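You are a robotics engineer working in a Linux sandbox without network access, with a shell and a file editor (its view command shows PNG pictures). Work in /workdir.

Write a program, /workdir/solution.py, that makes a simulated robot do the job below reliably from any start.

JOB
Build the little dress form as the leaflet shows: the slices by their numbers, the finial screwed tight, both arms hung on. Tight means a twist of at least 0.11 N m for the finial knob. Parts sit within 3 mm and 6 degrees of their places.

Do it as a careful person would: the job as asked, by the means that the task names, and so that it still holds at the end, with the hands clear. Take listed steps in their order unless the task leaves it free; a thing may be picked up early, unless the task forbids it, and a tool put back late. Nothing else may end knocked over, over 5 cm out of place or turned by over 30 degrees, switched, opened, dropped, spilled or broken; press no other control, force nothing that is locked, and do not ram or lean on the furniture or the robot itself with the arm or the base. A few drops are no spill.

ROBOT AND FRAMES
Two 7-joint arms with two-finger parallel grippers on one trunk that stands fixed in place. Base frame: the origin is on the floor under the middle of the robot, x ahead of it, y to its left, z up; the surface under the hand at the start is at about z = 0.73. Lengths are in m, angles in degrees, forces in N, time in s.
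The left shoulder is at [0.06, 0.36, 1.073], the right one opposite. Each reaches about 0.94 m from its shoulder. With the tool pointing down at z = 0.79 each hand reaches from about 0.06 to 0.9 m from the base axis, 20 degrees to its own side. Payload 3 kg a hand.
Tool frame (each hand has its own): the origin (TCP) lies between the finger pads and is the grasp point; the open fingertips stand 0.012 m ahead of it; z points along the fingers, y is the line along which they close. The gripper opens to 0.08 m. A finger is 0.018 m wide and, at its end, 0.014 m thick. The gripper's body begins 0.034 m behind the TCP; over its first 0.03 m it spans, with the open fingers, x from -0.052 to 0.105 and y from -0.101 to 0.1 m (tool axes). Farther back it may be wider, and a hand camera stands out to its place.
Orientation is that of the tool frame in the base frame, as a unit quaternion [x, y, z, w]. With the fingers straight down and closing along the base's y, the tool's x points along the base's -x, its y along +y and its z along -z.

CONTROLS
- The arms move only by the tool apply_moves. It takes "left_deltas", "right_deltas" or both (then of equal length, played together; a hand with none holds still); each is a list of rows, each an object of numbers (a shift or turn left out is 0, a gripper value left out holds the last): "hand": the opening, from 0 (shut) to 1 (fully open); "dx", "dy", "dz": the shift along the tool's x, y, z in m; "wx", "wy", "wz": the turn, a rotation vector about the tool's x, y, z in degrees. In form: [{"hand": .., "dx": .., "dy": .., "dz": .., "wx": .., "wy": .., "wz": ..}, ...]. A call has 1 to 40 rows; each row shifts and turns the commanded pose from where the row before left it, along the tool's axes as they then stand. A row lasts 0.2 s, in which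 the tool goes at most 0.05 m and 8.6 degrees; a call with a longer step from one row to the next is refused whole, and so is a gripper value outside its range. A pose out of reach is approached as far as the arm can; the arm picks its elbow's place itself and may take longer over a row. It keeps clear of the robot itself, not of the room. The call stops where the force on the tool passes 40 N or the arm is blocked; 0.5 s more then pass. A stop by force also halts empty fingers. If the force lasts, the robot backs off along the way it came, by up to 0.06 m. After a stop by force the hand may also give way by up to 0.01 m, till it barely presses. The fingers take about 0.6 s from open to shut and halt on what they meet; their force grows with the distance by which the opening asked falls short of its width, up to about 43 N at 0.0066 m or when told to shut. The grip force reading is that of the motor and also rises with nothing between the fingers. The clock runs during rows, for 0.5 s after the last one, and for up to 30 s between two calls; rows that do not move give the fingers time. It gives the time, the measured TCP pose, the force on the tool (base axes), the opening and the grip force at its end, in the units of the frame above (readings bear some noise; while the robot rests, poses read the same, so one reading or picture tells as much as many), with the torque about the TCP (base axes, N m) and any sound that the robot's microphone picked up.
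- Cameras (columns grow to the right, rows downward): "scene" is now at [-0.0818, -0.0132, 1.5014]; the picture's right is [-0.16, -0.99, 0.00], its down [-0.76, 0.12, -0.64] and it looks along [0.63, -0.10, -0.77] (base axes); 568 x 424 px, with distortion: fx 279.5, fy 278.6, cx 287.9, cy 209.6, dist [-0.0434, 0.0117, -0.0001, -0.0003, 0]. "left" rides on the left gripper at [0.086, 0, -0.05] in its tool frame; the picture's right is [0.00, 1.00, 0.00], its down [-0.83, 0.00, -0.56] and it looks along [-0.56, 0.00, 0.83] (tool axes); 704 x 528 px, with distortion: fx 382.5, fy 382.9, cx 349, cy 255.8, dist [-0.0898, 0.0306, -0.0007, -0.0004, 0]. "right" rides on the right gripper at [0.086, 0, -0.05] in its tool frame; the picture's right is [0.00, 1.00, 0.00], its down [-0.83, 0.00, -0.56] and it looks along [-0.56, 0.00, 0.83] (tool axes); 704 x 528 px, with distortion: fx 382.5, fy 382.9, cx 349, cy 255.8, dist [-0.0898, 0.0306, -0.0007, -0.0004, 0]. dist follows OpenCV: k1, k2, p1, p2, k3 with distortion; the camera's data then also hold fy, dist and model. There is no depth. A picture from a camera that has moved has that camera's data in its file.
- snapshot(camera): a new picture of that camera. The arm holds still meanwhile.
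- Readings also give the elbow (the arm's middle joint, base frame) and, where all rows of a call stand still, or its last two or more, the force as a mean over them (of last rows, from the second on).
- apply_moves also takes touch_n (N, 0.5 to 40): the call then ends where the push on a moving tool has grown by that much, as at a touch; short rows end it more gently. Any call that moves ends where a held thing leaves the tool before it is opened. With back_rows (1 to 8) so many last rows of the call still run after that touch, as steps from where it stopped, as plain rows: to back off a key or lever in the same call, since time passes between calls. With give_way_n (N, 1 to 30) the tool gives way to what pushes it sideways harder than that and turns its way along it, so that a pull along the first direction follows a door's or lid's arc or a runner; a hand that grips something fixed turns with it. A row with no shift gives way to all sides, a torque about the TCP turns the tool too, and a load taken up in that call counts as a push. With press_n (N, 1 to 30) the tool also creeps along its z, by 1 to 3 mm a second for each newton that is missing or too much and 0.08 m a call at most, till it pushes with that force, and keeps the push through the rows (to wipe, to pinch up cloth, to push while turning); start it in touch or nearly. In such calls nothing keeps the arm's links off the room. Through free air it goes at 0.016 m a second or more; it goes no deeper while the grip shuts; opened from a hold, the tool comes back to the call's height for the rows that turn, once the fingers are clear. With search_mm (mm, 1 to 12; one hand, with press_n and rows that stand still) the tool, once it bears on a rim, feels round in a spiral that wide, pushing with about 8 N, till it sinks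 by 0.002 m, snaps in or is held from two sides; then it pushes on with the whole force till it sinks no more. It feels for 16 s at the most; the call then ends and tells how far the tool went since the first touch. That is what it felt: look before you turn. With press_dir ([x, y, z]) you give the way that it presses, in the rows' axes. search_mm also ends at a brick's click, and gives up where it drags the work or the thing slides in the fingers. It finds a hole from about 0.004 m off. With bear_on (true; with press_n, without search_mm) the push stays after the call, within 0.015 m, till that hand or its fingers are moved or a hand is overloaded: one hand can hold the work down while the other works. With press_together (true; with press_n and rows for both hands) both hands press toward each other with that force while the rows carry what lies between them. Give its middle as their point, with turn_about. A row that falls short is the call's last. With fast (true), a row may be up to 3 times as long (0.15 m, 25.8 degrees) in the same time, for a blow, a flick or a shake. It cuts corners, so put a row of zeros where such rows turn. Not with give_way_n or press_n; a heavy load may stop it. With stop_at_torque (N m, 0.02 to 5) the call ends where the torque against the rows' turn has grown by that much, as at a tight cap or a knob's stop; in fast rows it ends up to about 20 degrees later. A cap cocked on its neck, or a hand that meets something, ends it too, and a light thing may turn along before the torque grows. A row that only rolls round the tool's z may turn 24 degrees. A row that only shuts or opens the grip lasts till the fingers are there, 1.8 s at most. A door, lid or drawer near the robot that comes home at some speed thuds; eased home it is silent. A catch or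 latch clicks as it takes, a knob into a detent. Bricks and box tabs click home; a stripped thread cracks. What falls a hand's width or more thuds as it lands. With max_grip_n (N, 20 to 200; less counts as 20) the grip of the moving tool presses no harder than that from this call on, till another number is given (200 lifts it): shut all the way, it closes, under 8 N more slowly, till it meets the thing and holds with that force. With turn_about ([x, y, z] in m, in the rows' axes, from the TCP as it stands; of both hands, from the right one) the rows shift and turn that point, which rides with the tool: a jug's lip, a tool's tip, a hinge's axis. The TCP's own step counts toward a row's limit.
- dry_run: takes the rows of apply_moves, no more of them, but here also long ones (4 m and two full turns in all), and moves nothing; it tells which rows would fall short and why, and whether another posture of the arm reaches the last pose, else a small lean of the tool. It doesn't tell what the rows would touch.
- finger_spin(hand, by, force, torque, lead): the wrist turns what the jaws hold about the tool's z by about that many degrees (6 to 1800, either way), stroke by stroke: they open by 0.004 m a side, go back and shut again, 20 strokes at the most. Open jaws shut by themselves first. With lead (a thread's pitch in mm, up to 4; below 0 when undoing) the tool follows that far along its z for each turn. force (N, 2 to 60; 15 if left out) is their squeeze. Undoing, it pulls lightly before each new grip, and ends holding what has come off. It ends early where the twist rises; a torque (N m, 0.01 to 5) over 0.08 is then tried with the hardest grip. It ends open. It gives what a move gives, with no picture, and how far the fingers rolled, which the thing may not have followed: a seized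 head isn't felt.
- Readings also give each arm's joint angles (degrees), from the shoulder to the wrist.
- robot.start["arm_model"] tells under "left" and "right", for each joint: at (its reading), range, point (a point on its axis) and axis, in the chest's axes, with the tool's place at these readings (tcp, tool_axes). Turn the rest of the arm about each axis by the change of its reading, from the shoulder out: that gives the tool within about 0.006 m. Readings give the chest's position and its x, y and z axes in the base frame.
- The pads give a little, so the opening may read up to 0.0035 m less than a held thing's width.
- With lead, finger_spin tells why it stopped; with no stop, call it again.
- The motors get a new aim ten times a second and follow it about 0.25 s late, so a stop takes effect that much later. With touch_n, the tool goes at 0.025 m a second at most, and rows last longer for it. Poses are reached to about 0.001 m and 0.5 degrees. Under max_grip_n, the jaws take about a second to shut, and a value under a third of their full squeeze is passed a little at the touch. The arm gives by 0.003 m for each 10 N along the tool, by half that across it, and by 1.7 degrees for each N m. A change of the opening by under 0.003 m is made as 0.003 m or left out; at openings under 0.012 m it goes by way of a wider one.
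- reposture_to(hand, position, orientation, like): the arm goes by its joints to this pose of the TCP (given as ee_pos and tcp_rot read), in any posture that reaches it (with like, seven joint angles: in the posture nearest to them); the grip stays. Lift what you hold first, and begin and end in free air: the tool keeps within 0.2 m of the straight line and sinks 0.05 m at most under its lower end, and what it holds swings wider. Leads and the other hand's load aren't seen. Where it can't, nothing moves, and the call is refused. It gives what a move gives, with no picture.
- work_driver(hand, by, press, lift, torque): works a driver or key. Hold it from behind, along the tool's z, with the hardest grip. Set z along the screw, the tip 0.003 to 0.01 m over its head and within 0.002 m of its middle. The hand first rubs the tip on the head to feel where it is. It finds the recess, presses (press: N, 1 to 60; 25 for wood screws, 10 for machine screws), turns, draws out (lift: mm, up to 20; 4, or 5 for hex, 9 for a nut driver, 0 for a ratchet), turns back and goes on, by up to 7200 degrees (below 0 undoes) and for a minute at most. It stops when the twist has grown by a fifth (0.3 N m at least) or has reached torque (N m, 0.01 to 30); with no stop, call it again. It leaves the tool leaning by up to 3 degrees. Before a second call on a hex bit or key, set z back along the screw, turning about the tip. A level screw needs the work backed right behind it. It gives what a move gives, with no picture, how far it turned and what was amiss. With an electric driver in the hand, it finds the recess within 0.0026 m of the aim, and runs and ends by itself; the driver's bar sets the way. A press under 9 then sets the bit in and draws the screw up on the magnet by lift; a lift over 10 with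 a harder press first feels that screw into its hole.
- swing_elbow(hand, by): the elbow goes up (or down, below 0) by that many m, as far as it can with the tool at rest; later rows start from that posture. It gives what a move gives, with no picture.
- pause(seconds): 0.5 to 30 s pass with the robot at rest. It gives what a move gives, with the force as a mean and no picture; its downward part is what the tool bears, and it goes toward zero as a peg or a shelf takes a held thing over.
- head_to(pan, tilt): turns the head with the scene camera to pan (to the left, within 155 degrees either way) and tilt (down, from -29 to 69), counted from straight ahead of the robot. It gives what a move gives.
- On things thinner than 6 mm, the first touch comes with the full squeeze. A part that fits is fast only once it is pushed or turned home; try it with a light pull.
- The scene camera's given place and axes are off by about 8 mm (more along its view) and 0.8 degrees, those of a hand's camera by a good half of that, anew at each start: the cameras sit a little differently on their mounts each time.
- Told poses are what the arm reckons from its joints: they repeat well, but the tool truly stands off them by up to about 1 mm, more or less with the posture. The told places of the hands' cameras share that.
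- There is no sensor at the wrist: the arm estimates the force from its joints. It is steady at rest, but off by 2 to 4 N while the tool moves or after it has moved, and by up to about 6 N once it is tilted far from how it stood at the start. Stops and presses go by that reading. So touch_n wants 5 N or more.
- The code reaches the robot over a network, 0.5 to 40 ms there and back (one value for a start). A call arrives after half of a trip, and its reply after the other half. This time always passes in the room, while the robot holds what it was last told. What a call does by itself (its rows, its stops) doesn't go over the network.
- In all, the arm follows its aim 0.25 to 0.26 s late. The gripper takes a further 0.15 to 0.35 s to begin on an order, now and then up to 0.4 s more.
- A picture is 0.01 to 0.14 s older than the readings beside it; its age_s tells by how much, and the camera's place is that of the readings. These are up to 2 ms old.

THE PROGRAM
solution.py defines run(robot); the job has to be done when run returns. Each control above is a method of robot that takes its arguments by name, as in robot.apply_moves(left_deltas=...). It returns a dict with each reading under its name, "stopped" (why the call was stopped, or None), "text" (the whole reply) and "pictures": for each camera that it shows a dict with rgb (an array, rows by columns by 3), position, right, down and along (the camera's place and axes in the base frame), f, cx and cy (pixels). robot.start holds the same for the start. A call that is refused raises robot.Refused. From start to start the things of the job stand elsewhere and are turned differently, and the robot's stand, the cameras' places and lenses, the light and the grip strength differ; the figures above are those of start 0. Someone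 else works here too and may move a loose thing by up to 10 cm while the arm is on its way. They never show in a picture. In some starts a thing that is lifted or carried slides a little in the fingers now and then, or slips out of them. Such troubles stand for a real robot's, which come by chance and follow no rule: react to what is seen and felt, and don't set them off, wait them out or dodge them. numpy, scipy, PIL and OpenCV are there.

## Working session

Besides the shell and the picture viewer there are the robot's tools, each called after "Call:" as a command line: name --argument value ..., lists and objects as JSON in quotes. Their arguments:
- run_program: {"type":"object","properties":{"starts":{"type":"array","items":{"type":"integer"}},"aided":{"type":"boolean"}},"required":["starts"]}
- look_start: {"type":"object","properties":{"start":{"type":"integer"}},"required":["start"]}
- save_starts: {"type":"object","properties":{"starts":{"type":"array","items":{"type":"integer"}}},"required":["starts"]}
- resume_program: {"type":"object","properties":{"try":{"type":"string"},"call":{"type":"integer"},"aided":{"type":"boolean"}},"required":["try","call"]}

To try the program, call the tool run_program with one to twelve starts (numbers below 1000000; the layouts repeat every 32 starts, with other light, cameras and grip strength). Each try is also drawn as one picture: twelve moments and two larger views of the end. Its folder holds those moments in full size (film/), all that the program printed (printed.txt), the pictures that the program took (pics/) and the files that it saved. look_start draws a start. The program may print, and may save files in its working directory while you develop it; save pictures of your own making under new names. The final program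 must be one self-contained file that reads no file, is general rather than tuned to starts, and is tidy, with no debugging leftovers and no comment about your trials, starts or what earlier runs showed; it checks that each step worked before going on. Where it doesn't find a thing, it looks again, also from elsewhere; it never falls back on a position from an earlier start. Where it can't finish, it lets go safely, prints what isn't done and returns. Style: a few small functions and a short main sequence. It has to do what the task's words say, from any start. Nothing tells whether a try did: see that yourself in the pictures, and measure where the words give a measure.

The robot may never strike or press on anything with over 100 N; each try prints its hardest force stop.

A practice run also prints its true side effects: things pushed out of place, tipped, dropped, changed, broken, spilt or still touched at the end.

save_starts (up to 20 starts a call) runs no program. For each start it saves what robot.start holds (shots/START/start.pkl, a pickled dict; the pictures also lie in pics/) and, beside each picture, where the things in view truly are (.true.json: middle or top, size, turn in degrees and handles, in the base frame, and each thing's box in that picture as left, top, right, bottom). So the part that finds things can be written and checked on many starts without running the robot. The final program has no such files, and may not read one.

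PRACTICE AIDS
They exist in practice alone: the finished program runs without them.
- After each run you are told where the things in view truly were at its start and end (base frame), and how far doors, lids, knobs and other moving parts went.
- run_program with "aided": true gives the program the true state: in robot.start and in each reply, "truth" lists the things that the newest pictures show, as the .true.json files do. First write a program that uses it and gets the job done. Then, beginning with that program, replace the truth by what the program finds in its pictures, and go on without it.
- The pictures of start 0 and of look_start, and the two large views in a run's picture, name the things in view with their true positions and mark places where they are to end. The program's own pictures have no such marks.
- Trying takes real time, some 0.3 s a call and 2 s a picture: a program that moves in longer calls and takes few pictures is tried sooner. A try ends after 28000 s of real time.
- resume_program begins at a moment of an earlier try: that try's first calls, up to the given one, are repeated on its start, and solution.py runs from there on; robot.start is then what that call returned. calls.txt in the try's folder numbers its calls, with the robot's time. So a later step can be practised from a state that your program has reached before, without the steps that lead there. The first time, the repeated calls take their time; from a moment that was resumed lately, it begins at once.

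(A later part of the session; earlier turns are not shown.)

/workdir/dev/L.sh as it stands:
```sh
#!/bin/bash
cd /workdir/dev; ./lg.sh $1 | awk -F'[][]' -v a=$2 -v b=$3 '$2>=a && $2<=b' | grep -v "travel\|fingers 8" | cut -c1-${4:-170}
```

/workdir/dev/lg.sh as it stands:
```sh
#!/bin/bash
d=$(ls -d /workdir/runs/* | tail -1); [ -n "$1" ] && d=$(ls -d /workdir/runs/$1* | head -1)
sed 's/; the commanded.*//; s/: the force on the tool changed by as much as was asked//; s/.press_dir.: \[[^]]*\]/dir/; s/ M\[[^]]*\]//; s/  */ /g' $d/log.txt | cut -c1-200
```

View /workdir/runs/055_start166/film.png

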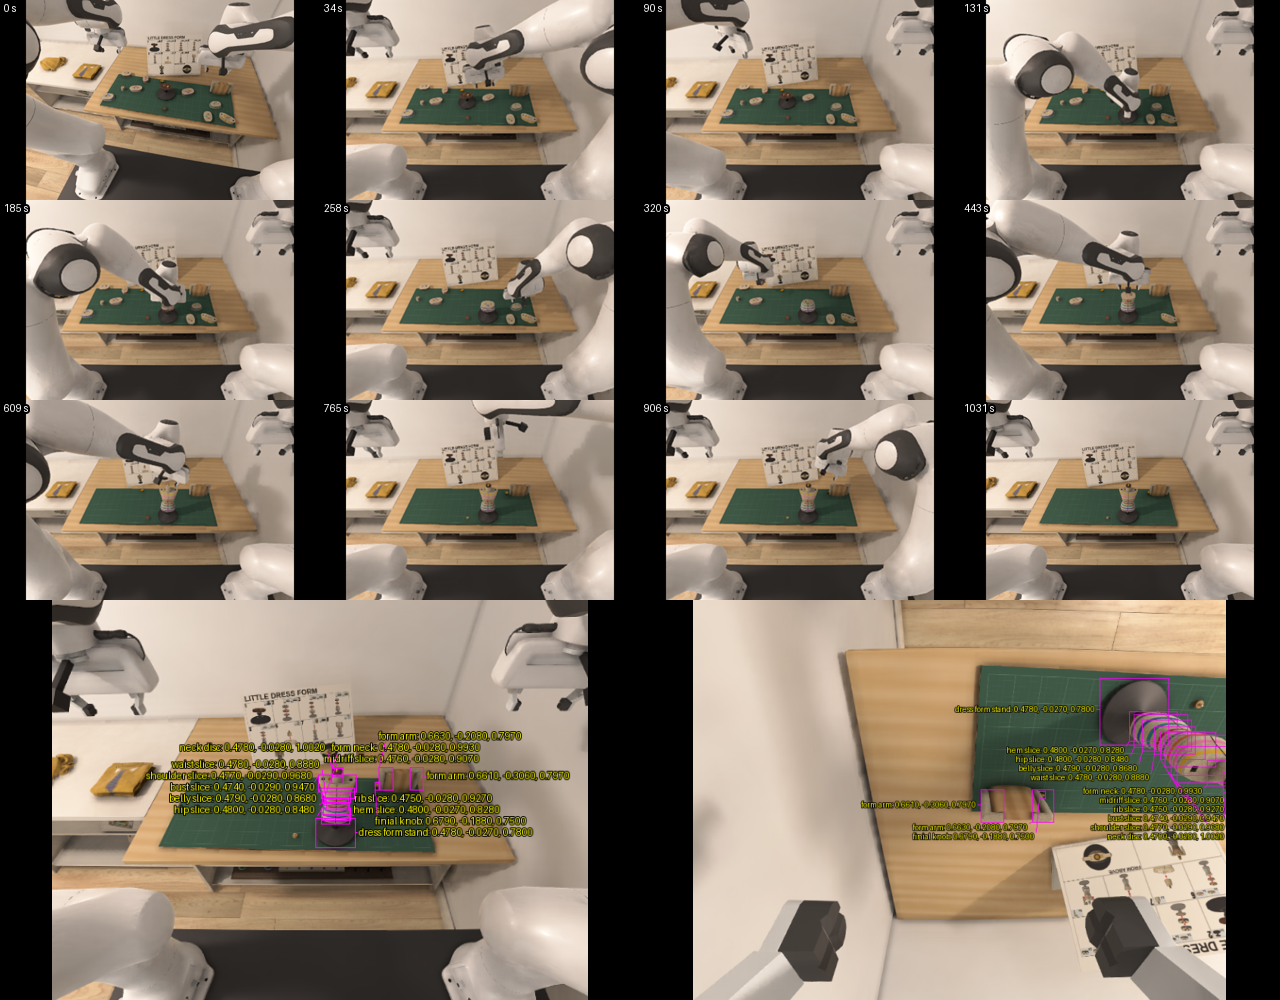

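```bash
cd /workdir/dev; ./L.sh 055_start166 445 607 190 | grep -v "search\|fingers"
```

```text
[446] judge disc 0.01 [ 1.11 0.38 0.35 1.28 -1.86 0.09] T [-4.3 -4.3 45. ] yaw 59.3 tilt 2.4/0
[446] judge disc 0.01 [-0.73 0.86 -0.32 -0.25 -1.15 0.09] T [ 4.3 5.7 44.4] yaw 59.3 tilt 1.3/0
[449] refit disc 0.60 s 1.000 [ 0.8 -0.21 -0.29 0.82 0.15 -0.04] T [ 0.6 -0.6 -0.5] yaw 59.0 tilt 0.8/0
[449] SEATED disc True
[449] MARK done real 1311
[449] STEP ['mounting the finial'] t 653
[449] TAKE finial left w22 tilt -0 cost 2.32
[454] judge finial 0.55 [-1.88 0.28 0.39 -0.43 -0.2 0.02] T [-0.5 -0. 0.9] yaw 100.7 tilt 89.5/90
[454] judge finial 0.54 [-0.21 0.59 0.62 -0.24 -0.08 -0.02] T [-0.4 -0.2 0.5] yaw 96.6 tilt 89.7/90
[454] judge finial 0.31 [-0.53 0.09 0.14 -0.31 -0.15 -3.52] T [-0.8 -0.7 0. ] yaw 102.1 tilt 89.7/90
[454] judge finial 0.28 [-0.81 -0.67 -0.07 0.11 0.12 -2.53] T [-1. -1.5 -0.2] yaw -54.7 tilt 90.2/90
[454] judge finial 0.19 [-0.9 -1.56 -0.23 0.08 0.15 -8.16] T [-1.1 -2.4 -0.3] yaw -44.6 tilt 90.2/90
[454] judge finial 0.14 [ 0.43 -0.43 0.04 -0.01 -0.11 -0.62] T [ 0.2 -1.3 -0. ] yaw 164.4 tilt 89.9/90
[454] judge finial 0.26 [-1.21 -2.64 0.04 -0.03 0.06 -0.35] T [-1.4 -3.5 -0. ] yaw 13.6 tilt 90.1/90
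[454] judge finial 0.17 [ 0.01 -1.81 0.35 0.01 -0.05 -2.84] T [-0.2 -2.6 0.3] yaw 178.3 tilt 90.0/90
[454] judge finial 0.25 [-0.82 -2.83 0.29 0.04 -0.02 -2.89] T [-1. -3.7 0.2] yaw -133.0 tilt 90.0/90
[454] judge finial 0.19 [-0.05 -0.91 -0.2 -0.03 0. 3.27] T [-0.3 -1.7 -0.3] yaw 73.7 tilt 90.0/90
[454] judge finial 0.23 [-0.19 0.64 0.15 -0.02 -0.02 3.98] T [-0.4 -0.2 0.1] yaw 125.2 tilt 90.0/90
[454] judge finial 0.23 [ 0.74 -0.5 -0.45 0.04 0.04 -1.82] T [ 0.5 -1.3 -0.5] yaw -57.8 tilt 89.9/90
[454] judge finial 0.29 [ 1.83 -2.55 0.28 0.07 0.04 2.26] T [ 1.6 -3.4 0.2] yaw -71.9 tilt 89.9/90
[454] judge finial 0.28 [ 2.48 -2.43 -0.03 0.02 0.15 0.08] T [ 2.3 -3.3 -0.1] yaw -20.2 tilt 89.9/90
[454] judge finial 0.10 [ 0.32 -0.88 0.51 -0.03 -0.02 -1.09] T [ 0.1 -1.7 0.4] yaw 115.9 tilt 90.0/90
[454] judge finial 0.22 [ 2.07 -1.21 0.04 0. 0.03 2.58] T [ 1.9 -2. -0. ] yaw -13.2 tilt 90.0/90
[454] judge finial 0.24 [ 1.66 -0.33 -0.05 -0.03 0.03 7.63] T [ 1.4 -1.2 -0.1] yaw 38.3 tilt 90.0/90
[454] judge finial 0.23 [ 0.92 0.02 -0.08 0. 0.01 6.41] T [ 0.7 -0.8 -0.2] yaw -11.8 tilt 90.0/90
[454] judge finial 0.26 [ 0.66 -0. -0.06 -0.07 0.02 0.14] T [ 0.4 -0.8 -0.2] yaw 64.4 tilt 89.9/90
[454] judge finial 0.36 [-0.03 0.07 -0.05 0.24 0.02 -0.89] T [-0.2 -0.8 -0.2] yaw 89.7 tilt 77.7/90
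[454] judge finial 0.26 [-0.52 0.18 -0.03 0.01 -0.01 -2.39] T [-0.7 -0.7 -0.1] yaw 108.1 tilt 77.5/90
[454] judge finial 0.27 [-1.08 -0.06 -0.06 -0.06 -0.1 -3.19] T [-1.3 -0.9 -0.2] yaw 127.3 tilt 77.4/90
[454] judge finial 0.28 [-1.34 -0.69 -0.18 0.09 -0.01 -7.76] T [-1.5 -1.5 -0.3] yaw 143.0 tilt 77.5/90
[454] judge finial 0.20 [ 0.72 -0.38 0.05 -0.01 -0. -1.31] T [ 0.5 -1.2 -0.1] yaw 169.0 tilt 77.5/90
[454] judge finial 0.22 [-1.33 -2.22 0.01 -0. 0.02 -0.99] T [-1.5 -3.1 -0.1] yaw -170.6 tilt 77.5/90
[454] judge finial 0.25 [-0.55 -2.04 0.42 -0.06 0.08 -0.2 ] T [-0.8 -2.9 0.3] yaw -149.8 tilt 77.6/90
[454] judge finial 0.25 [-0.76 -2.51 0.28 0.16 -0.04 -4.04] T [-1. -3.4 0.2] yaw -133.4 tilt 77.3/90
[454] judge finial 0.35 [ 0.54 2.2 -0.19 -0.01 -0.03 4.93] T [ 0.3 1.3 -0.3] yaw -104.8 tilt 77.5/90
[454] judge finial 0.33 [-0.38 1.3 -0.21 0.11 0.04 -0.07] T [-0.6 0.4 -0.3] yaw -89.6 tilt 77.4/90
[454] judge finial 0.30 [ 0.95 -2.01 0.2 0.02 0.02 -4.22] T [ 0.7 -2.9 0.1] yaw -73.8 tilt 77.5/90
[454] judge finial 0.32 [ 1.61 -2.25 0.1 0.05 0.09 3.12] T [ 1.4 -3.1 -0. ] yaw -46.4 tilt 77.4/90
[454] judge finial 0.31 [ 1.99 -1.78 0.25 0.02 0.02 -1.37] T [ 1.8 -2.6 0.1] yaw -31.0 tilt 77.5/90
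[454] judge finial 0.21 [ 1.99 -0.93 0.18 0.03 0.1 2.93] T [ 1.8 -1.8 0.1] yaw -6.9 tilt 77.4/90
[454] judge finial 0.26 [ 1.55 -0.53 0.25 -0.01 0.09 0.81] T [ 1.3 -1.4 0.1] yaw 11.1 tilt 77.4/90
[454] judge finial 0.27 [ 1.37 0.03 -0.36 0.04 0.08 12.1 ] T [ 1.2 -0.8 -0.5] yaw 42.1 tilt 77.5/90
[454] judge finial 0.30 [ 1.02 0.32 -0.23 -0.08 0.04 1.7 ] T [ 0.8 -0.5 -0.3] yaw 52.1 tilt 77.4/90
[454] judge finial 0.34 [ 0.59 0.39 -0.04 0. 0.02 1.4 ] T [ 0.4 -0.5 -0.2] yaw 71.7 tilt 77.5/90
[454] judge finial 0.34 [ 0.37 -0.96 -0.8 -0.35 -0.05 0.86] T [-0.8 1.1 2.7] yaw 91.3 tilt 0.4/90
[456] move l {} err [-0.26 0.29 0.1 0.32 0.1 0.08] F[0.4 2.5 1.2] gap 35.9/0
[457] move l {'touch_n': 8} err [-0.16 0.09 -0.4 0.32 0.1 0.08] F[1.8 0.3 1.3] gap 35.9/0
[459] move l {} err [-0.16 0.39 0.1 -0.18 0.21 0.02] F[ 0.4 -0.1 0.5] gap 20.7/28
[461] judge finial 0.57 [-0.04 0.19 0.15 0.3 0.06 0.04] T [-0.5 0.1 1.2] yaw -179.6 tilt 90.0/90
[461] refit finial 0.61 s 1.004 [-0.01 0.62 -0.16 2.53 0.53 0.71] T [-0.4 0.6 0.9] yaw -170.5 tilt 92.3/90
[461] hold [-0.07 0.25 -0.49 -0.25 0.42 0.09]
[469] judge finial 0.55 [-0.06 -0.01 -0.15 0.1 0.19 -0.01] T [-0.9 0.3 -0.9] yaw -173.9 tilt 0.2/0
[469] refit finial 0.61 s 0.999 [-0.45 0.11 -0.85 0.35 0.59 -0.11] T [-1.3 0.4 -1.6] yaw -174.0 tilt 0.7/0
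[469] hold [ 0.65 0.23 -0.95 -0.14 1.09 0.24]
[470] move l {} err [ 0.08 0.13 0.35 -0.07 0.09 0.03] F[ 3. -1. 2.3] gap 20.7/27
[472] judge finial 0.62 [-0.03 0.01 -0.04 -0. 0.03 0. ] T [-1.6 -0.2 -0.9] yaw -174.0 tilt 0.7/0
[472] refit finial 0.63 s 0.996 [-0.15 0.05 -0.24 0.02 0.12 0.04] T [-1.7 -0.1 -1.1] yaw -174.0 tilt 0.8/0
[472] hold [ 0.69 0.23 -0.98 -0.14 1.12 0.23]
[472] judge neck 0.41 [-0.28 -0.21 0.26 -0. 0. -0. ] T [-0.4 -0.6 0.6] yaw 0.1 tilt 0.0/0
[473] move l {} err [ 0.21 -0.13 -0.29 0.27 0.14 0.01] F[ 4.2 -0.8 2. ] gap 20.7/28
[475] judge finial 0.65 [-0.02 0.01 -0.04 0.02 0.03 0. ] T [-1.4 0.1 -1.9] yaw -174.0 tilt 0.2/1
[475] refit finial 0.66 s 0.996 [-0.12 0.04 -0.23 0.07 0.13 0.08] T [-1.5 0.2 -2.1] yaw -173.9 tilt 0.3/1
[475] hold [ 0.73 0.23 -1. -0.14 1.15 0.25]
[476] move l {} err [ 0.09 -0.23 -0.23 0.2 0.1 -0.08] F[ 4.4 -0.8 2. ] gap 20.7/27
[477] apply_moves stopped in row 14 (left hand)
[477] move l {'touch_n': 6} err [ 0.29 -0.43 3.47 0.08 -0.13 0.02] F[ 4. -0.4 4.6] gap 20.7/28
[477] HEIGHT [ 0.3 -0.4 1.5]
[478] apply_moves heard: thud, thud
[479] move l {} err [ 0.19 -0.23 -0.03 0.08 -0.13 0.02] F[ 3.3 -1.1 2.2] gap 35.9/0
[481] judge finial 0.00 [-0.55 -0.03 0.21 -0.25 0.16 0.02] T [-198. 135.6 320. ] yaw 74.0 tilt 0.2/77
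[481] judge finial 0.00 [-0.03 0.4 -0.02 0.07 -0.11 -0.11] T [-193.1 149.2 319.7] yaw 73.9 tilt 0.4/77
[484] refit finial 0.01 s 1.000 [ 9.01 -2.38 -4.78 2.13 24.87 -11.69] T [-186.4 140. 270.1] yaw 60.4 tilt 24.9/77
[489] refit finial 0.02 s 1.000 [ -2.83 0.18 -8.37 -3.5 14.68 -22.65] T [-198.3 142.5 266.5] yaw 50.3 tilt 15.0/77
[492] refit finial 0.03 s 1.000 [-2.78 -1.47 -0.4 -3.95 -3. 3.19] T [-198.2 140.9 274.4] yaw 77.4 tilt 5.0/77
[492] SEATED finial False
[492] PRINT Trouble: the finial did not go into its place
[494] HUNT finial
[502] judge finial 0.03 [ 1.36 1.48 0.14 0.62 -0.89 -0.13] T [-193.8 143.4 276.5] yaw 73.9 tilt 1.2/77
[502] refit finial 0.05 s 1.000 [-0.66 -0.51 2.81 9.72 -8.41 3.27] T [-195.8 141.4 279.1] yaw 76.8 tilt 13.0/77
[502] judge finial 0.71 [ 0.16 -0.01 -0.04 -0. -0. 0.16] T [ 2.1 -0.5 0.4] yaw 87.6 tilt 90.0/77
[502] judge finial 0.64 [ 0.12 0.44 -0.1 -0. -0.07 -13.78] T [ 2. -0. 0.4] yaw 85.0 tilt 89.9/77
[502] judge finial 0.49 [ 0.25 -0.98 0.05 0.01 0.01 -3.2 ] T [ 2.1 -1.4 0.5] yaw -148.4 tilt 90.0/77
[502] judge finial 0.36 [ 3.22 3.08 0.14 0.02 -0.02 5.57] T [5.1 2.6 0.6] yaw 135.2 tilt 90.0/77
[502] judge finial 0.40 [ 0.72 -2.69 0.04 0.08 -0.03 -6.37] T [ 2.6 -3.2 0.5] yaw 160.6 tilt 89.9/77
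[502] judge finial 0.45 [ 2.25 -3.19 0.18 0.03 -0. -1.16] T [ 4.1 -3.7 0.6] yaw 176.5 tilt 90.0/77
[502] judge finial 0.45 [ 3.02 -2.6 0.2 -0.01 -0.01 0.21] T [ 4.9 -3.1 0.7] yaw 42.0 tilt 90.0/77
[502] judge finial 0.44 [ 3.13 -2.1 0.16 0.03 0.03 -3.77] T [ 5. -2.6 0.6] yaw -133.1 tilt 90.0/77
[502] judge finial 0.47 [-1.91 0.51 -0.03 0.02 0.06 4.43] T [-0. 0.1 0.4] yaw -103.3 tilt 89.9/77
[502] judge finial 0.52 [-2.31 -0.05 -0.1 0.01 0.07 -0.97] T [-0.4 -0.5 0.3] yaw -93.9 tilt 89.9/77
[502] judge finial 0.49 [-2.21 -0.47 -0.1 -0.01 0.04 -3.66] T [-0.3 -0.9 0.3] yaw -72.3 tilt 90.0/77
[502] judge finial 0.35 [-1.35 -0.81 -0.09 0.02 -0.03 -8.76] T [ 0.5 -1.3 0.4] yaw 116.4 tilt 90.0/77
[502] judge finial 0.48 [ 3.65 1.73 0.1 -0.02 0.02 -0.73] T [5.5 1.3 0.6] yaw -44.0 tilt 90.0/77
[502] judge finial 0.33 [ 0.33 -4.63 0.13 -0.04 0.02 -1.51] T [ 2.2 -5.1 0.6] yaw -20.9 tilt 90.0/77
[502] judge finial 0.31 [ 0.64 -4.77 0.03 -0.1 -0.01 0.68] T [ 2.5 -5.2 0.5] yaw 6.2 tilt 89.9/77
[502] judge finial 0.39 [ 1.02 1.51 -0.03 0.04 0.04 6.08] T [2.9 1. 0.4] yaw -131.0 tilt 90.1/77
[502] judge finial 0.42 [ 1.11 1.53 -0.14 -0.01 -0.01 -4.91] T [3. 1.1 0.3] yaw 23.2 tilt 90.0/77
[502] judge finial 0.66 [ 0.21 -0.46 0.01 -0.01 0.04 13.74] T [ 2.1 -0.9 0.5] yaw -71.7 tilt 90.0/77
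[502] judge finial 0.78 [-0.57 0.04 0.07 -0.02 -0.2 0.72] T [ 1.3 -0.4 0.5] yaw 86.4 tilt 77.3/77
[502] judge finial 0.76 [ -0.59 0.3 0.02 0.08 -0.21 -11.07] T [ 1.3 -0.2 0.4] yaw 94.8 tilt 77.3/77
[502] judge finial 0.56 [-0.33 -1.02 -0.01 0.07 -0.05 -4.4 ] T [ 1.6 -1.5 0.4] yaw 121.4 tilt 77.4/77
[502] judge finial 0.50 [ 0.43 -2.19 0.03 0.01 -0. -0.82] T [ 2.3 -2.7 0.5] yaw 144.9 tilt 77.5/77
[502] judge finial 0.47 [ 0.75 -2.61 0.03 0.05 -0.02 -0.72] T [ 2.6 -3.1 0.5] yaw 164.9 tilt 77.4/77
[502] judge finial 0.45 [ 1.88 -2.71 0.19 -0.04 0. -0.3 ] T [ 3.8 -3.2 0.6] yaw -174.6 tilt 77.5/77
[502] judge finial 0.43 [ 2.6 -2.23 0.05 0.02 0.01 -1.65] T [ 4.5 -2.7 0.5] yaw -156.0 tilt 77.5/77
[502] judge finial 0.43 [ 3.07 -1.81 0.07 -0.02 0.01 -2.24] T [ 5. -2.3 0.5] yaw -136.5 tilt 77.5/77
[502] judge finial 0.47 [-1.35 0.47 0.04 0.08 0.13 4.46] T [0.6 0. 0.5] yaw -110.0 tilt 77.4/77
[502] judge finial 0.50 [-1.82 0.06 0. 0.01 0.11 -0.56] T [ 0.1 -0.4 0.4] yaw -94.9 tilt 77.4/77
[502] judge finial 0.43 [-0.77 -0.42 -0.03 -0.04 0.13 -4.66] T [ 1.1 -0.9 0.4] yaw -78.9 tilt 77.4/77
[502] judge finial 0.43 [ 3.52 1.13 0.13 0.03 -0.01 1.02] T [5.4 0.7 0.6] yaw -53.4 tilt 77.5/77
[502] judge finial 0.42 [ 3.12 1.77 0.07 -0.02 0.02 1.47] T [5. 1.3 0.5] yaw -32.9 tilt 77.5/77
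[502] judge finial 0.47 [ 2.47 2.22 -0.01 -0.03 0.01 1.05] T [4.4 1.8 0.4] yaw -13.3 tilt 77.5/77
[502] judge finial 0.30 [ 2.98 -4.43 0.08 -0.06 0.01 2.56] T [ 4.9 -4.9 0.5] yaw 8.1 tilt 77.4/77
[502] judge finial 0.45 [0.74 1.77 0.01 0.08 0.08 4.72] T [2.6 1.3 0.4] yaw 30.2 tilt 77.6/77
[502] judge finial 0.54 [ 0.52 1.39 0.09 0.03 0.02 -0.59] T [2.4 0.9 0.5] yaw 45.1 tilt 77.5/77
[502] judge finial 0.76 [-0.59 -0.14 0.08 -0.11 -0.16 11.47] T [ 1.3 -0.6 0.5] yaw 76.9 tilt 77.3/77
[502] judge finial 0.77 [ 1. 0.16 -0.1 -0.03 -0. 0.12] T [ 1.6 -0.1 3.9] yaw 85.8 tilt 0.0/77
[502] PRINT PUSH finial
[507] move l {'touch_n': 8} err [-0.49 0.65 0.15 0.06 0.22 -0.04] F[0.5 1. 1.8] gap 0.2/0
[508] move l {} err [ 0.21 0.85 -0.15 0.04 0.08 0.04] F[ 1.6 -0.5 1.2] gap 0.5/0
[508] HUNT finial
[519] judge finial 0.10 [ 2.21 -1.8 -0.07 -0.15 -0.31 3.32] T [-6.5 9.8 0.4] yaw 105.1 tilt 77.0/90
[519] judge finial 0.44 [ 0.08 -0.4 0.07 -0. -0.1 -2.29] T [ 0.8 -0.8 0.5] yaw 104.5 tilt 89.9/90
[519] judge finial 0.54 [ 0.75 -1.23 0.07 -0.04 0.1 -3.33] T [ 1.5 -1.6 0.5] yaw -52.1 tilt 90.1/90
[519] judge finial 0.57 [ 0.53 -2.51 0.14 0.01 -0.01 1.48] T [ 1.2 -2.9 0.6] yaw 144.0 tilt 90.0/90
[519] judge finial 0.62 [ 1.12 -2.98 0.11 -0.04 0.03 0.98] T [ 1.8 -3.4 0.6] yaw -19.5 tilt 90.1/90
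[519] judge finial 0.56 [ 2.02 -2.99 0.16 0.02 -0.01 0.1 ] T [ 2.7 -3.4 0.6] yaw 169.5 tilt 90.0/90
[519] judge finial 0.51 [ 2.83 -2.79 0.24 0.06 0.02 -1.77] T [ 3.5 -3.2 0.7] yaw -142.9 tilt 89.9/90
[519] judge finial 0.47 [ 2.98 -2.32 0.3 0.01 0.01 -2.36] T [ 3.7 -2.7 0.7] yaw -141.7 tilt 90.0/90
[519] judge finial 0.44 [ 3.97 -1.52 0.31 -0.01 -0. 2. ] T [ 4.7 -1.9 0.8] yaw 51.3 tilt 90.0/90
[519] judge finial 0.31 [-2.73 1.25 -0.14 0.01 0.01 -0.8 ] T [-2. 0.9 0.3] yaw -108.3 tilt 90.0/90
[519] judge finial 0.46 [ 3.83 -0.45 0.28 -0.01 -0.01 2. ] T [ 4.5 -0.8 0.7] yaw 65.6 tilt 90.0/90
[519] judge finial 0.43 [ 4.08 0.42 0.21 -0.02 0.08 2.68] T [4.8 0. 0.7] yaw -53.6 tilt 89.9/90
[519] judge finial 0.46 [ 3.98 0.96 0.17 -0.01 0.02 1.1 ] T [4.7 0.6 0.6] yaw -38.6 tilt 90.0/90
[519] judge finial 0.34 [ 3.03 1.35 0. -0.05 0.03 5.49] T [3.7 1. 0.5] yaw -11.9 tilt 89.9/90
[519] judge finial 0.41 [ 2.4 1.87 0.08 -0.11 0.02 -0.46] T [3.1 1.5 0.5] yaw 5.3 tilt 89.9/90
[519] judge finial 0.40 [2.05 0.62 0.04 0.14 0.05 5.69] T [2.8 0.2 0.5] yaw -138.4 tilt 90.2/90
[519] judge finial 0.40 [1.42 0.58 0.08 0.11 0.08 1.12] T [2.1 0.2 0.5] yaw -125.1 tilt 90.1/90
[519] judge finial 0.40 [0.78 0.38 0.07 0.06 0.06 0.47] T [1.5 0. 0.5] yaw -112.5 tilt 90.1/90
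[519] judge finial 0.65 [ 0.45 0. 0.1 -0.03 -0.11 -1.12] T [ 1.2 -0.4 0.5] yaw 92.1 tilt 89.9/90
[519] judge finial 0.67 [ 0.09 -0.6 0.07 0. 0.09 -0.13] T [ 0.8 -1. 0.5] yaw 111.2 tilt 77.6/90
[519] judge finial 0.59 [-0.11 -1.43 0.06 0.02 -0.06 0.35] T [ 0.6 -1.8 0.5] yaw 131.7 tilt 77.4/90
[519] judge finial 0.63 [ 0.71 -2.41 0.07 -0.04 0.03 1.99] T [ 1.4 -2.8 0.5] yaw 153.3 tilt 77.5/90
[519] judge finial 0.53 [ 0.9 -2.38 0.06 0.09 -0.04 -3.21] T [ 1.6 -2.7 0.5] yaw 168.2 tilt 77.4/90
[519] judge finial 0.57 [ 1.36 -2.56 0.15 0.08 0. -1.76] T [ 2.1 -2.9 0.6] yaw -170.4 tilt 77.4/90
[519] judge finial 0.48 [ 2.91 -2.39 0.26 0.01 -0.01 1.49] T [ 3.6 -2.8 0.7] yaw -147.2 tilt 77.5/90
[519] judge finial 0.46 [ 2.82 -2.17 0.31 -0.03 -0.01 -2.42] T [ 3.5 -2.5 0.7] yaw -131.1 tilt 77.5/90
[519] judge finial 0.46 [ 3.22 -1.38 0.25 0.02 0.05 -0.01] T [ 3.9 -1.8 0.7] yaw -108.6 tilt 77.4/90
[519] judge finial 0.39 [-0.9 0.54 -0.18 0.03 0.09 -0.31] T [-0.2 0.2 0.3] yaw -89.0 tilt 77.4/90
[519] judge finial 0.49 [ 4.03 -0.47 0.32 -0. -0.06 -0.91] T [ 4.7 -0.8 0.7] yaw -69.6 tilt 77.6/90
[519] judge finial 0.41 [ 3.82 0.21 0.27 0.04 -0.07 -0.08] T [ 4.5 -0.2 0.7] yaw -48.8 tilt 77.6/90
[519] judge finial 0.49 [ 3.92 0.77 0.16 -0. -0.02 -1.85] T [4.6 0.4 0.6] yaw -30.5 tilt 77.5/90
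[519] judge finial 0.38 [3.09 1.46 0.02 0. 0.02 1.15] T [3.8 1.1 0.4] yaw -7.6 tilt 77.5/90
[519] judge finial 0.43 [ 2.44 1.91 0.03 0.07 -0.02 -0.43] T [3.2 1.5 0.5] yaw 11.0 tilt 77.6/90
[519] judge finial 0.44 [ 1.66 1.77 0.02 -0.06 -0.02 -1.34] T [2.4 1.4 0.4] yaw 30.0 tilt 77.4/90
[519] judge finial 0.50 [ 0.75 1.14 0.01 -0.06 -0.01 2.5 ] T [1.5 0.8 0.4] yaw 53.7 tilt 77.4/90
[519] judge finial 0.61 [ 0.44 0.69 0.04 -0. -0.02 -0.83] T [1.2 0.3 0.5] yaw 70.5 tilt 77.5/90
[519] judge finial 0.56 [ 0.78 -0.23 0.05 0.05 0.2 0.35] T [ 1.5 -0.6 0.5] yaw 91.6 tilt 77.7/90
[519] judge finial 0.68 [ 0.55 2.1 -0.08 -0.11 0.08 0.11] T [0.3 0.3 3.9] yaw 111.4 tilt 0.1/90
[519] PRINT PUSH finial
[519] PRINT Trouble: no grip is found for the finial
[528] judge shoulder 0.51 [ 0.04 0.07 0.56 0.47 0.12 -0.03] T [1.2 0.4 1. ] yaw 0.0 tilt 0.5/0
[528] HUNT finial
[535] judge finial 0.59 [ 0.05 0.14 0.25 -0.54 -0.46 0.07] T [0.3 0.4 4.2] yaw 111.5 tilt 0.8/90
[535] judge finial 0.27 [ 1.2 -1.99 0.11 0.06 0.04 -3.03] T [ 3.1 -2.6 0.6] yaw -131.4 tilt 89.9/90
[535] judge finial 0.37 [-1.92 1.75 -1.31 0.02 0.04 4.06] T [-0. 1.2 -0.9] yaw -96.0 tilt 90.0/90
< truncated lines 166-214 >
...33] T [-1.8 0.3 0.3] yaw -38.9 tilt 90.0/90
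[551] judge finial 0.38 [-2.95 0.25 -0.18 0. 0.03 -2.66] T [-2. -1.2 0.3] yaw -73.4 tilt 90.0/90
[551] judge finial 0.29 [-3.06 -1.32 -0.1 0.01 -0.01 -4.86] T [-2.1 -2.7 0.3] yaw 152.8 tilt 90.0/90
[551] judge finial 0.42 [ 3.71 1.68 0.08 -0.03 0.04 1.47] T [4.6 0.3 0.5] yaw -32.8 tilt 90.0/90
[551] judge finial 0.37 [ 2.83 2.46 -0.01 -0.01 -0. 5.43] T [3.8 1. 0.4] yaw 22.2 tilt 90.0/90
[551] judge finial 0.36 [ 2.1 2.56 -0.01 -0.07 0. 1.39] T [3. 1.1 0.4] yaw 18.2 tilt 89.9/90
[551] judge finial 0.40 [ 1.55 1.64 -0.05 0.06 0.02 6.97] T [2.5 0.2 0.4] yaw -137.6 tilt 90.1/90
[551] judge finial 0.39 [1.32 1.26 0.01 0.11 0.08 0.77] T [ 2.2 -0.2 0.5] yaw -125.0 tilt 90.1/90
[551] judge finial 0.43 [ 1.26 1.03 -0. 0.08 0.1 0.32] T [ 2.2 -0.4 0.4] yaw -109.5 tilt 90.1/90
[551] judge finial 0.66 [ 0.29 0.72 0.06 -0.04 -0.16 -0.86] T [ 1.2 -0.7 0.5] yaw 92.5 tilt 89.8/90
[551] judge finial 0.68 [-0.01 0.06 0.02 -0.01 0.09 0.43] T [ 0.9 -1.4 0.4] yaw 111.8 tilt 77.6/90
[551] judge finial 0.59 [-0.3 -0.48 -0.01 -0. 0. -0.11] T [ 0.6 -1.9 0.4] yaw 131.2 tilt 77.5/90
[551] judge finial 0.52 [ 0.11 -1.47 0.03 -0.02 0.03 0.34] T [ 1. -2.9 0.5] yaw 151.7 tilt 77.5/90
[551] judge finial 0.51 [ 1.06 -1.89 0.03 0. -0.02 0.87] T [ 2. -3.3 0.5] yaw 172.1 tilt 77.5/90
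[551] judge finial 0.55 [ 1.43 -1.89 0.11 0.03 -0.01 0.75] T [ 2.4 -3.3 0.5] yaw -168.0 tilt 77.5/90
[551] judge finial 0.42 [ 3.13 -1.76 0.21 -0.05 -0.03 2.61] T [ 4.1 -3.2 0.6] yaw -146.2 tilt 77.6/90
[551] judge finial 0.45 [ 2.76 -1.33 0.22 -0.02 -0.01 -0.68] T [ 3.7 -2.7 0.6] yaw -129.4 tilt 77.5/90
[551] judge finial 0.39 [ 2.79 -0.56 0.3 0. 0.02 -0.48] T [ 3.7 -2. 0.7] yaw -109.1 tilt 77.5/90
[551] judge finial 0.34 [ 3.36 -0.31 0.18 0.01 0.04 -1.67] T [ 4.3 -1.7 0.6] yaw -90.3 tilt 77.5/90
[551] judge finial 0.38 [ 2.77 0.49 0.34 -0.01 0.07 -1.7 ] T [ 3.7 -0.9 0.8] yaw -70.3 tilt 77.4/90
[551] judge finial 0.25 [-0.98 -3.38 -0.06 -0.03 0.06 0.18] T [-0.1 -4.8 0.4] yaw -48.5 tilt 77.4/90
[551] judge finial 0.37 [ 3.96 1.44 0.07 -0.03 0.03 -0.94] T [4.9 0. 0.5] yaw -29.6 tilt 77.5/90
[551] judge finial 0.36 [ 2.77 2.03 -0.03 -0.01 -0. 0.67] T [3.7 0.6 0.4] yaw -8.0 tilt 77.5/90
[551] judge finial 0.38 [ 2.86 2.31 -0.05 0.1 -0.02 0.25] T [3.8 0.9 0.4] yaw 11.6 tilt 77.6/90
[551] judge finial 0.43 [ 1.55 2.33 -0.05 -0.04 -0.02 -1.23] T [2.5 0.9 0.4] yaw 30.1 tilt 77.5/90
[551] judge finial 0.52 [ 0.55 1.82 -0.07 0. 0.02 2.99] T [1.5 0.4 0.4] yaw 54.2 tilt 77.5/90
[551] judge finial 0.60 [ 0.42 1.48 0.01 0.05 0.06 -0.85] T [1.3 0.1 0.4] yaw 70.5 tilt 77.6/90
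[551] judge finial 0.54 [ 0.24 0.64 0.02 -0. 0.07 3.51] T [ 1.2 -0.8 0.4] yaw 94.7 tilt 77.6/90
[551] judge finial 0.74 [ 0.59 2.87 -0.12 -0.1 -0.03 0.14] T [ 0.6 -0.2 3.9] yaw 111.5 tilt 0.1/90
[551] PRINT PUSH finial
[551] PRINT Trouble: no grip is found for the finial
[560] judge shoulder 0.52 [ 0.08 0.04 0.48 0.47 0.1 -0.01] T [1.3 0.4 0.9] yaw 0.1 tilt 0.5/0
[560] HUNT finial
[567] judge finial 0.52 [-0.34 0.56 0.38 -0.55 -0.48 -0.01] T [0.3 0.4 4.3] yaw 111.5 tilt 0.8/90
[567] judge finial 0.25 [ 0.12 -0.43 1.09 -0.19 -0.17 1.65] T [ 2. -1.1 1.5] yaw 59.8 tilt 90.3/90
[567] judge finial 0.37 [-2.33 1.47 -0.89 0.06 0.1 4.61] T [-0.5 0.8 -0.4] yaw -100.1 tilt 89.9/90
[567] judge finial 0.39 [-3.37 0.83 -0.48 0.03 0.09 -1.79] T [-1.5 0.2 -0. ] yaw -90.1 tilt 89.9/90
[567] judge finial 0.40 [-3.51 -0.74 -0.27 -0. 0.05 -3.76] T [-1.6 -1.4 0.2] yaw -68.9 tilt 89.9/90
[567] judge finial 0.30 [-3.64 -2.38 -0.2 -0.01 0.03 -2.69] T [-1.8 -3. 0.3] yaw -61.6 tilt 90.0/90
[567] judge finial 0.39 [ 3.28 0.89 0.02 0.03 -0.01 2.98] T [5.2 0.3 0.5] yaw 176.4 tilt 90.0/90
[567] judge finial 0.32 [ 2.57 1.14 -0.28 -0.05 0.01 4.12] T [4.4 0.5 0.2] yaw 5.5 tilt 89.9/90
[567] judge finial 0.46 [ 2.21 1.34 -0.15 0.04 0.01 1.42] T [4.1 0.7 0.3] yaw -146.1 tilt 90.0/90
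[567] judge finial 0.45 [1.22 0.89 0.02 0.12 0.04 3.35] T [3.1 0.3 0.5] yaw -143.6 tilt 90.1/90
[567] judge finial 0.40 [ 0.06 1.06 0.5 -0.01 -0.01 -0.39] T [1.9 0.4 0.9] yaw 50.6 tilt 90.0/90
[567] judge finial 0.49 [-0.33 0.82 0.33 -0.04 -0.07 -0.28] T [1.5 0.2 0.8] yaw 78.4 tilt 89.9/90
[567] judge finial 0.60 [-0.62 0.18 0.23 -0.02 -0.08 -4.78] T [ 1.3 -0.5 0.7] yaw 90.7 tilt 89.9/90
[567] judge finial 0.55 [-0.78 -0.6 -0.06 0. -0.15 -5.23] T [ 1.1 -1.2 0.4] yaw 106.0 tilt 89.8/90
[567] judge finial 0.57 [-0.37 -1.61 -0.07 -0.01 -0.01 -2.76] T [ 1.5 -2.2 0.4] yaw 76.7 tilt 90.0/90
[567] judge finial 0.54 [ 0.2 -2.49 -0.13 0.02 -0. -2.83] T [ 2.1 -3.1 0.3] yaw -176.1 tilt 90.0/90
[567] judge finial 0.45 [ 0.9 -2.99 0.12 0. 0.01 -1.27] T [ 2.8 -3.6 0.6] yaw -78.5 tilt 90.0/90
[567] judge finial 0.44 [ 1.8 -3.12 0.31 0.02 0.01 -0.48] T [ 3.7 -3.8 0.8] yaw -138.4 tilt 90.0/90
[567] judge finial 0.43 [ 2.46 -2.79 0.03 0.06 0.01 -0.99] T [ 4.3 -3.4 0.5] yaw -154.9 tilt 89.9/90
[567] judge finial 0.34 [ 2.57 -2.01 0.18 0.02 0.03 -2.22] T [ 4.5 -2.7 0.6] yaw -126.5 tilt 77.5/90
[567] judge finial 0.36 [ 3.07 -1.14 0.26 0.03 0.01 4.09] T [ 5. -1.8 0.7] yaw -100.3 tilt 77.5/90
[567] judge finial 0.42 [-3.29 0.76 0.01 0. -0.02 -0.48] T [-1.4 0.1 0.4] yaw -84.8 tilt 77.5/90
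[567] judge finial 0.41 [-3.73 -0.75 0.03 -0.01 -0.02 -2.56] T [-1.8 -1.4 0.5] yaw -66.8 tilt 77.5/90
[567] judge finial 0.31 [3.29 0.51 0.2 0.01 0.05 6.14] T [ 5.2 -0.1 0.6] yaw -38.3 tilt 77.5/90
[567] judge finial 0.35 [ 3.04 0.94 -0.12 0.01 0.03 3.7 ] T [4.9 0.3 0.3] yaw -20.7 tilt 77.5/90
[567] judge finial 0.34 [ 2.61 1.23 -0.11 0.04 -0.02 0.69] T [4.5 0.6 0.3] yaw -3.6 tilt 77.5/90
[567] judge finial 0.42 [ 2.13 1.48 -0.29 0.03 0.01 0.32] T [4. 0.8 0.1] yaw 15.9 tilt 77.5/90
[567] judge finial 0.45 [ 1.3 1.65 -0.22 -0.05 -0.05 -3.66] T [3.2 1. 0.2] yaw 32.2 tilt 77.4/90
[567] judge finial 0.51 [-0.13 1.03 -0.12 0.01 0.04 4.35] T [1.8 0.4 0.3] yaw 59.9 tilt 77.5/90
[567] judge finial 0.60 [-0.3 0.85 -0.02 0.08 0.09 -3.53] T [1.6 0.2 0.4] yaw 72.2 tilt 77.6/90
[567] judge finial 0.58 [-0.99 0.05 -0.04 -0.02 -0.07 0.42] T [ 0.9 -0.6 0.4] yaw 96.1 tilt 77.4/90
[567] judge finial 0.59 [-0.96 -0.83 -0.14 -0. 0.16 -2.28] T [ 0.9 -1.5 0.3] yaw 113.5 tilt 77.7/90
[567] judge finial 0.56 [-0.9 -1.64 -0.35 0.01 0.04 -1.51] T [ 1. -2.3 0.1] yaw 134.3 tilt 77.5/90
[567] judge finial 0.55 [ 0.23 -2.58 -0.36 -0.01 0.01 -0.33] T [ 2.1 -3.2 0.1] yaw 155.4 tilt 77.5/90
[567] judge finial 0.49 [ 0.93 -2.67 0.07 0.04 -0.03 2.13] T [ 2.8 -3.3 0.5] yaw 177.8 tilt 77.5/90
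[567] judge finial 0.50 [ 1.82 -2.78 0.13 0.04 0. 1.03] T [ 3.7 -3.4 0.6] yaw -163.3 tilt 77.5/90
[567] judge finial 0.40 [ 2.11 -2.02 0.48 0. -0.02 1.06] T [ 4. -2.7 0.9] yaw -143.3 tilt 77.5/90
[567] judge finial 0.62 [-0.16 0.12 0.37 -0.14 -0.12 -0.11] T [0.2 0.4 4.4] yaw -124.4 tilt 0.2/90
[567] PRINT PUSH finial
[574] apply_moves stopped in row 7 (left hand)
[574] move l {'touch_n': 8} err [-3.27 11.79 0.12 -0.13 -0.05 -0.07] F[ 0.1 -0.5 1.2] gap 0.0/0
[575] move l {} err [ 0.1 0.3 0. -0. -0. -0. ] F[ 0.1 -1.5 0.6] gap 0.0/0
[575] HUNT finial
[586] judge finial 0.22 [-0.72 0.19 0.03 -0.25 -0.18 -0.01] T [3.5 5.6 4.4] yaw -158.4 tilt 0.5/77
[586] judge finial 0.58 [ 0.14 -1.28 0.32 0.02 0.05 0.21] T [ 1.5 -0.7 0.8] yaw -129.3 tilt 90.1/77
[586] judge finial 0.61 [-0.37 -2.25 0.17 0. -0.03 3.42] T [ 1. -1.7 0.6] yaw 83.1 tilt 90.0/77
[586] judge finial 0.60 [-0.26 -2.97 0.02 0. -0.01 2.11] T [ 1.1 -2.4 0.5] yaw 85.7 tilt 90.0/77
[586] judge finial 0.60 [ 0.15 -3.58 -0.01 -0.01 0. -1.36] T [ 1.5 -3. 0.4] yaw -35.5 tilt 90.0/77
[586] judge finial 0.54 [ 0.93 -4.67 0.11 0. 0. -0.85] T [ 2.3 -4.1 0.6] yaw -114.4 tilt 90.0/77
[586] judge finial 0.57 [ 1.59 -4.8 0.11 0.04 0. -0.15] T [ 3. -4.2 0.6] yaw 166.8 tilt 90.0/77
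[586] judge finial 0.59 [ 2.39 -4.38 0.18 0.04 -0. 1.06] T [ 3.8 -3.8 0.6] yaw 162.7 tilt 90.0/77
[586] judge finial 0.26 [-2.9 -1.81 -0.09 0. 0. -0.83] T [-1.5 -1.2 0.4] yaw -155.1 tilt 90.0/77
[586] judge finial 0.33 [-2.35 -1.31 -0.21 0.02 0.01 2.96] T [-1. -0.7 0.2] yaw -159.7 tilt 90.0/77
[586] judge finial 0.45 [-2.57 -0.23 -0.17 0.03 0.06 3.6 ] T [-1.2 0.3 0.3] yaw -127.4 tilt 89.9/77
[586] judge finial 0.49 [-2.63 -1.42 -0.31 0.01 0.13 0.2 ] T [-1.3 -0.8 0.1] yaw -109.7 tilt 89.9/77
[586] judge finial 0.37 [-3.21 -3.28 -0.03 -0. -0.01 -2.39] T [-1.8 -2.7 0.4] yaw 72.0 tilt 90.0/77
[586] judge finial 0.32 [-3.46 -0.4 -0.17 0.02 -0.04 -1.57] T [-2.1 0.2 0.3] yaw 95.4 tilt 90.0/77
[586] judge finial 0.32 [ 2.34 -0.37 0.08 -0.11 0.06 8.73] T [3.7 0.2 0.5] yaw -41.1 tilt 89.9/77
[586] judge finial 0.38 [ 2.93 -0.39 0.07 -0.04 0.02 -2.03] T [4.3 0.2 0.5] yaw -41.5 tilt 90.0/77
[586] judge finial 0.31 [ 2.18 -2. 0.21 0.23 0.04 2.68] T [ 3.5 -1.4 0.7] yaw 174.5 tilt 90.2/77
[586] judge finial 0.41 [ 1.68 -1.49 0.07 0.13 0.07 1.44] T [ 3. -0.9 0.5] yaw -166.9 tilt 90.2/77
[586] judge finial 0.41 [ 1.15 -1.22 0.11 0.12 0.13 -1.24] T [ 2.5 -0.6 0.6] yaw -151.2 tilt 90.2/77
[586] judge finial 0.70 [-0.28 -1.05 0.09 -0.11 -0.26 0.89] T [ 1.1 -0.5 0.5] yaw 51.8 tilt 77.2/77
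[586] judge finial 0.58 [-0.72 -1.89 0.15 0. -0.12 -1.95] T [ 0.6 -1.3 0.6] yaw 69.0 tilt 77.4/77
[586] judge finial 0.59 [-0.51 -2.45 -0.12 0.04 -0.02 -4.53] T [ 0.9 -1.9 0.3] yaw 86.5 tilt 77.5/77
[586] judge finial 0.67 [-0.15 -3.54 -0.02 -0. -0.01 -0.56] T [ 1.2 -2.9 0.4] yaw 110.3 tilt 77.5/77
[586] judge finial 0.67 [ 0.72 -4.21 0.07 0.03 -0.02 -0.32] T [ 2.1 -3.6 0.5] yaw 130.6 tilt 77.5/77
[586] judge finial 0.63 [ 1.5 -4.27 0.09 0.04 -0.01 0.44] T [ 2.9 -3.7 0.5] yaw 151.4 tilt 77.5/77
[586] judge finial 0.60 [ 2.14 -3.81 0.05 0.02 0.02 -1.22] T [ 3.5 -3.2 0.5] yaw 169.8 tilt 77.5/77
[586] judge finial 0.50 [ 2.52 -3.68 0.24 0.03 0.03 -2.84] T [ 3.9 -3.1 0.7] yaw -171.9 tilt 77.5/77
[586] judge finial 0.30 [-2.7 -1.58 -0.2 0. -0. 0.33] T [-1.3 -1. 0.2] yaw -148.8 tilt 77.5/77
[586] judge finial 0.43 [-2.47 -0.64 -0.3 0.02 0.06 0.44] T [-1.1 -0.1 0.1] yaw -128.6 tilt 77.4/77
[586] judge finial 0.46 [-2.84 -1.42 -0.08 -0.02 0.03 -2.03] T [-1.5 -0.8 0.3] yaw -111.0 tilt 77.5/77
[586] judge finial 0.32 [-3.2 -3.2 -0.09 -0.01 0. -3.1 ] T [-1.8 -2.6 0.3] yaw -92.1 tilt 77.5/77
[586] judge finial 0.22 [-1.67 -0.5 0.19 0.02 0. 2.42] T [-0.3 0.1 0.6] yaw -66.7 tilt 77.5/77
[586] judge finial 0.44 [ 2.47 -0.59 0.1 -0.03 0.07 6.02] T [ 3.8 -0. 0.5] yaw -43.2 tilt 77.4/77
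[586] judge finial 0.39 [ 2.58 -0.66 0.03 0.01 0.01 1.47] T [ 4. -0.1 0.5] yaw -27.7 tilt 77.5/77
[586] judge finial 0.38 [ 1.54 0.36 -0.02 -0.08 -0.01 -0.42] T [2.9 0.9 0.4] yaw -9.5 tilt 77.4/77
[586] judge finial 0.42 [ 0.99 0.16 -0.13 -0.01 -0. 1.05] T [2.4 0.7 0.3] yaw 11.9 tilt 77.5/77
[586] judge finial 0.52 [ 0.45 -0.48 -0.12 -0.05 -0.05 1.49] T [1.8 0.1 0.3] yaw 32.4 tilt 77.4/77
[586] judge finial 0.63 [ 0.4 0.6 0.03 -0.06 -0.02 0.15] T [ 1.1 -0.4 4. ] yaw 51.1 tilt 0.1/77
[586] PRINT PUSH finial
[586] PRINT Trouble: no grip is found for the finial
[595] judge shoulder 0.52 [-0.08 0.01 0.11 0.47 0.05 -0.06] T [1.1 0.4 0.5] yaw 0.0 tilt 0.5/0
[595] HUNT finial
[602] judge finial 0.71 [ 0.02 -0.15 -0.03 -0.23 -0.69 -1.52] T [ 1.1 -0.6 0.5] yaw 50.5 tilt 76.5/77
[602] judge finial 0.67 [ 0.69 -0.57 -0. -0. -0.01 0.67] T [ 1.8 -1.2 0.4] yaw 35.6 tilt 90.0/77
[602] judge finial 0.54 [ 0.31 -1.34 0.05 0. -0. 1.85] T [ 1.4 -1.9 0.5] yaw 128.5 tilt 90.0/77
[602] judge finial 0.54 [-0.01 -1.83 0.06 -0. -0.01 1.72] T [ 1.1 -2.4 0.5] yaw 64.2 tilt 90.0/77
[602] judge finial 0.74 [ 0.1 -2.62 0.1 -0.01 0.01 -0.74] T [ 1.2 -3.2 0.5] yaw -62.0 tilt 90.0/77
[602] judge finial 0.61 [ 0.45 -3.5 0.13 0.01 -0. -1.72] T [ 1.6 -4.1 0.6] yaw 130.1 tilt 90.0/77
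[602] judge finial 0.65 [ 1.08 -3.76 0.19 0.02 -0.01 0.71] T [ 2.2 -4.3 0.6] yaw 144.3 tilt 90.0/77
[602] judge finial 0.68 [ 1.97 -3.41 0.23 0.02 0.02 -0.84] T [ 3.1 -4. 0.7] yaw -164.1 tilt 90.0/77
[602] judge finial 0.58 [ 2.73 -3. 0.23 0.05 0.02 -1.12] T [ 3.8 -3.6 0.7] yaw -173.9 tilt 90.0/77
[602] judge finial 0.43 [ 3.17 -2.49 0.27 0. 0.02 -0.89] T [ 4.3 -3.1 0.7] yaw -113.2 tilt 90.0/77
[602] judge finial 0.43 [-2.91 0.53 -0.22 0.01 0.03 0.19] T [-1.8 -0.1 0.2] yaw -128.6 tilt 90.0/77
[602] judge finial 0.42 [-2.93 -0.32 -0.2 0. 0.06 -1.38] T [-1.8 -0.9 0.2] yaw -111.0 tilt 89.9/77
[602] judge finial 0.34 [ 3.31 -0.46 0.18 -0.01 0.06 3.82] T [ 4.4 -1.1 0.6] yaw -90.2 tilt 89.9/77
[602] judge finial 0.32 [ 2.99 -0.41 0.19 0. -0. -0.36] T [ 4.1 -1. 0.6] yaw 116.4 tilt 90.0/77
[602] judge finial 0.41 [ 2.84 0.43 0.17 -0.01 0.02 0.33] T [ 4. -0.2 0.6] yaw -72.4 tilt 90.0/77
[602] judge finial 0.34 [ 2.88 0.67 0.13 0.02 0. -2.75] T [4. 0.1 0.6] yaw 163.4 tilt 90.0/77
[602] judge finial 0.28 [ 2.3 -1.27 0.13 0.21 0.04 3.1 ] T [ 3.4 -1.9 0.6] yaw 175.5 tilt 90.2/77
[602] judge finial 0.32 [ 1.8 -0.68 0.07 0.08 0.05 0.12] T [ 2.9 -1.3 0.5] yaw -165.7 tilt 90.1/77
[602] judge finial 0.46 [ 0.85 -0.1 0.04 0.05 0.05 0.69] T [ 2. -0.7 0.5] yaw -151.3 tilt 90.1/77
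[602] judge finial 0.72 [-0.07 -0.07 -0.02 -0.08 -0.19 -0.91] T [ 1. -0.7 0.4] yaw 49.4 tilt 77.3/77
[602] judge finial 0.62 [-0.03 -1.34 -0. -0.01 -0.01 2.38] T [ 1.1 -1.9 0.4] yaw 72.6 tilt 77.5/77
[602] judge finial 0.66 [-0.66 -1.64 0.04 0.01 -0.01 0.38] T [ 0.5 -2.2 0.5] yaw 90.7 tilt 77.5/77
[602] judge finial 0.62 [-0.35 -2.5 0.07 0.01 0.01 -0.72] T [ 0.8 -3.1 0.5] yaw 109.6 tilt 77.5/77
[602] judge finial 0.71 [ 0.28 -3.24 0.11 0.03 -0.02 -0.9 ] T [ 1.4 -3.8 0.5] yaw 129.4 tilt 77.5/77
[602] judge finial 0.69 [ 0.81 -3.23 0.17 0.04 -0.02 0.49] T [ 1.9 -3.8 0.6] yaw 150.7 tilt 77.5/77
[602] judge finial 0.68 [ 1.78 -2.96 0.21 0.01 0.01 -0.85] T [ 2.9 -3.5 0.6] yaw 169.5 tilt 77.5/77
[602] judge finial 0.60 [ 2.63 -2.61 0.22 0.04 0.01 0.1 ] T [ 3.8 -3.2 0.6] yaw -169.6 tilt 77.5/77
[602] judge finial 0.44 [ 2.54 -2.19 0.22 0.05 0.06 -1.31] T [ 3.7 -2.8 0.6] yaw -151.0 tilt 77.4/77
[602] judge finial 0.45 [-2.31 0.49 -0.11 -0.01 -0.01 0.39] T [-1.2 -0.1 0.3] yaw -129.3 tilt 77.5/77
[602] judge finial 0.50 [-2.64 -0.59 -0.12 -0.02 -0.01 -2.13] T [-1.5 -1.2 0.3] yaw -111.8 tilt 77.5/77
[602] judge finial 0.33 [ 3.19 -0.5 0.21 0.01 0.03 1.86] T [ 4.3 -1.1 0.6] yaw -87.9 tilt 77.5/77
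[602] judge finial 0.33 [ 2.91 -0.26 0.18 0. -0.01 -0.29] T [ 4. -0.8 0.6] yaw -70.0 tilt 77.5/77
[602] judge finial 0.41 [ 2.99 0.24 0.17 0.05 -0.04 -3.07] T [ 4.1 -0.3 0.6] yaw -52.7 tilt 77.6/77
[602] judge finial 0.38 [ 2.57 0.54 0.12 0.03 -0.02 -1.74] T [ 3.7 -0. 0.5] yaw -31.4 tilt 77.5/77
[602] judge finial 0.30 [ 1.58 1.27 0.12 -0.02 -0.01 -1.84] T [2.7 0.7 0.5] yaw -11.5 tilt 77.5/77
[602] judge finial 0.39 [ 0.63 1.01 0.02 -0.14 -0.06 1.61] T [1.7 0.4 0.4] yaw 11.8 tilt 77.3/77
[602] judge finial 0.51 [ 0.7 0.46 -0.04 0.01 -0. -1.49] T [ 1.8 -0.1 0.4] yaw 28.8 tilt 77.5/77
[602] judge finial 0.69 [ 0.05 1.54 -0.03 0.02 0.11 -0.04] T [ 0.3 -0.6 4. ] yaw 50.2 tilt 0.1/77
[602] PRINT PUSH finial
[602] PRINT Trouble: no grip is found for the finial
[602] STEP [] t 1006
[607] MARK done real 1877
[607] PRINT Not done: mounting the finial, tightening the finial, mounting the first arm, mounting the second arm, straightening the form
```

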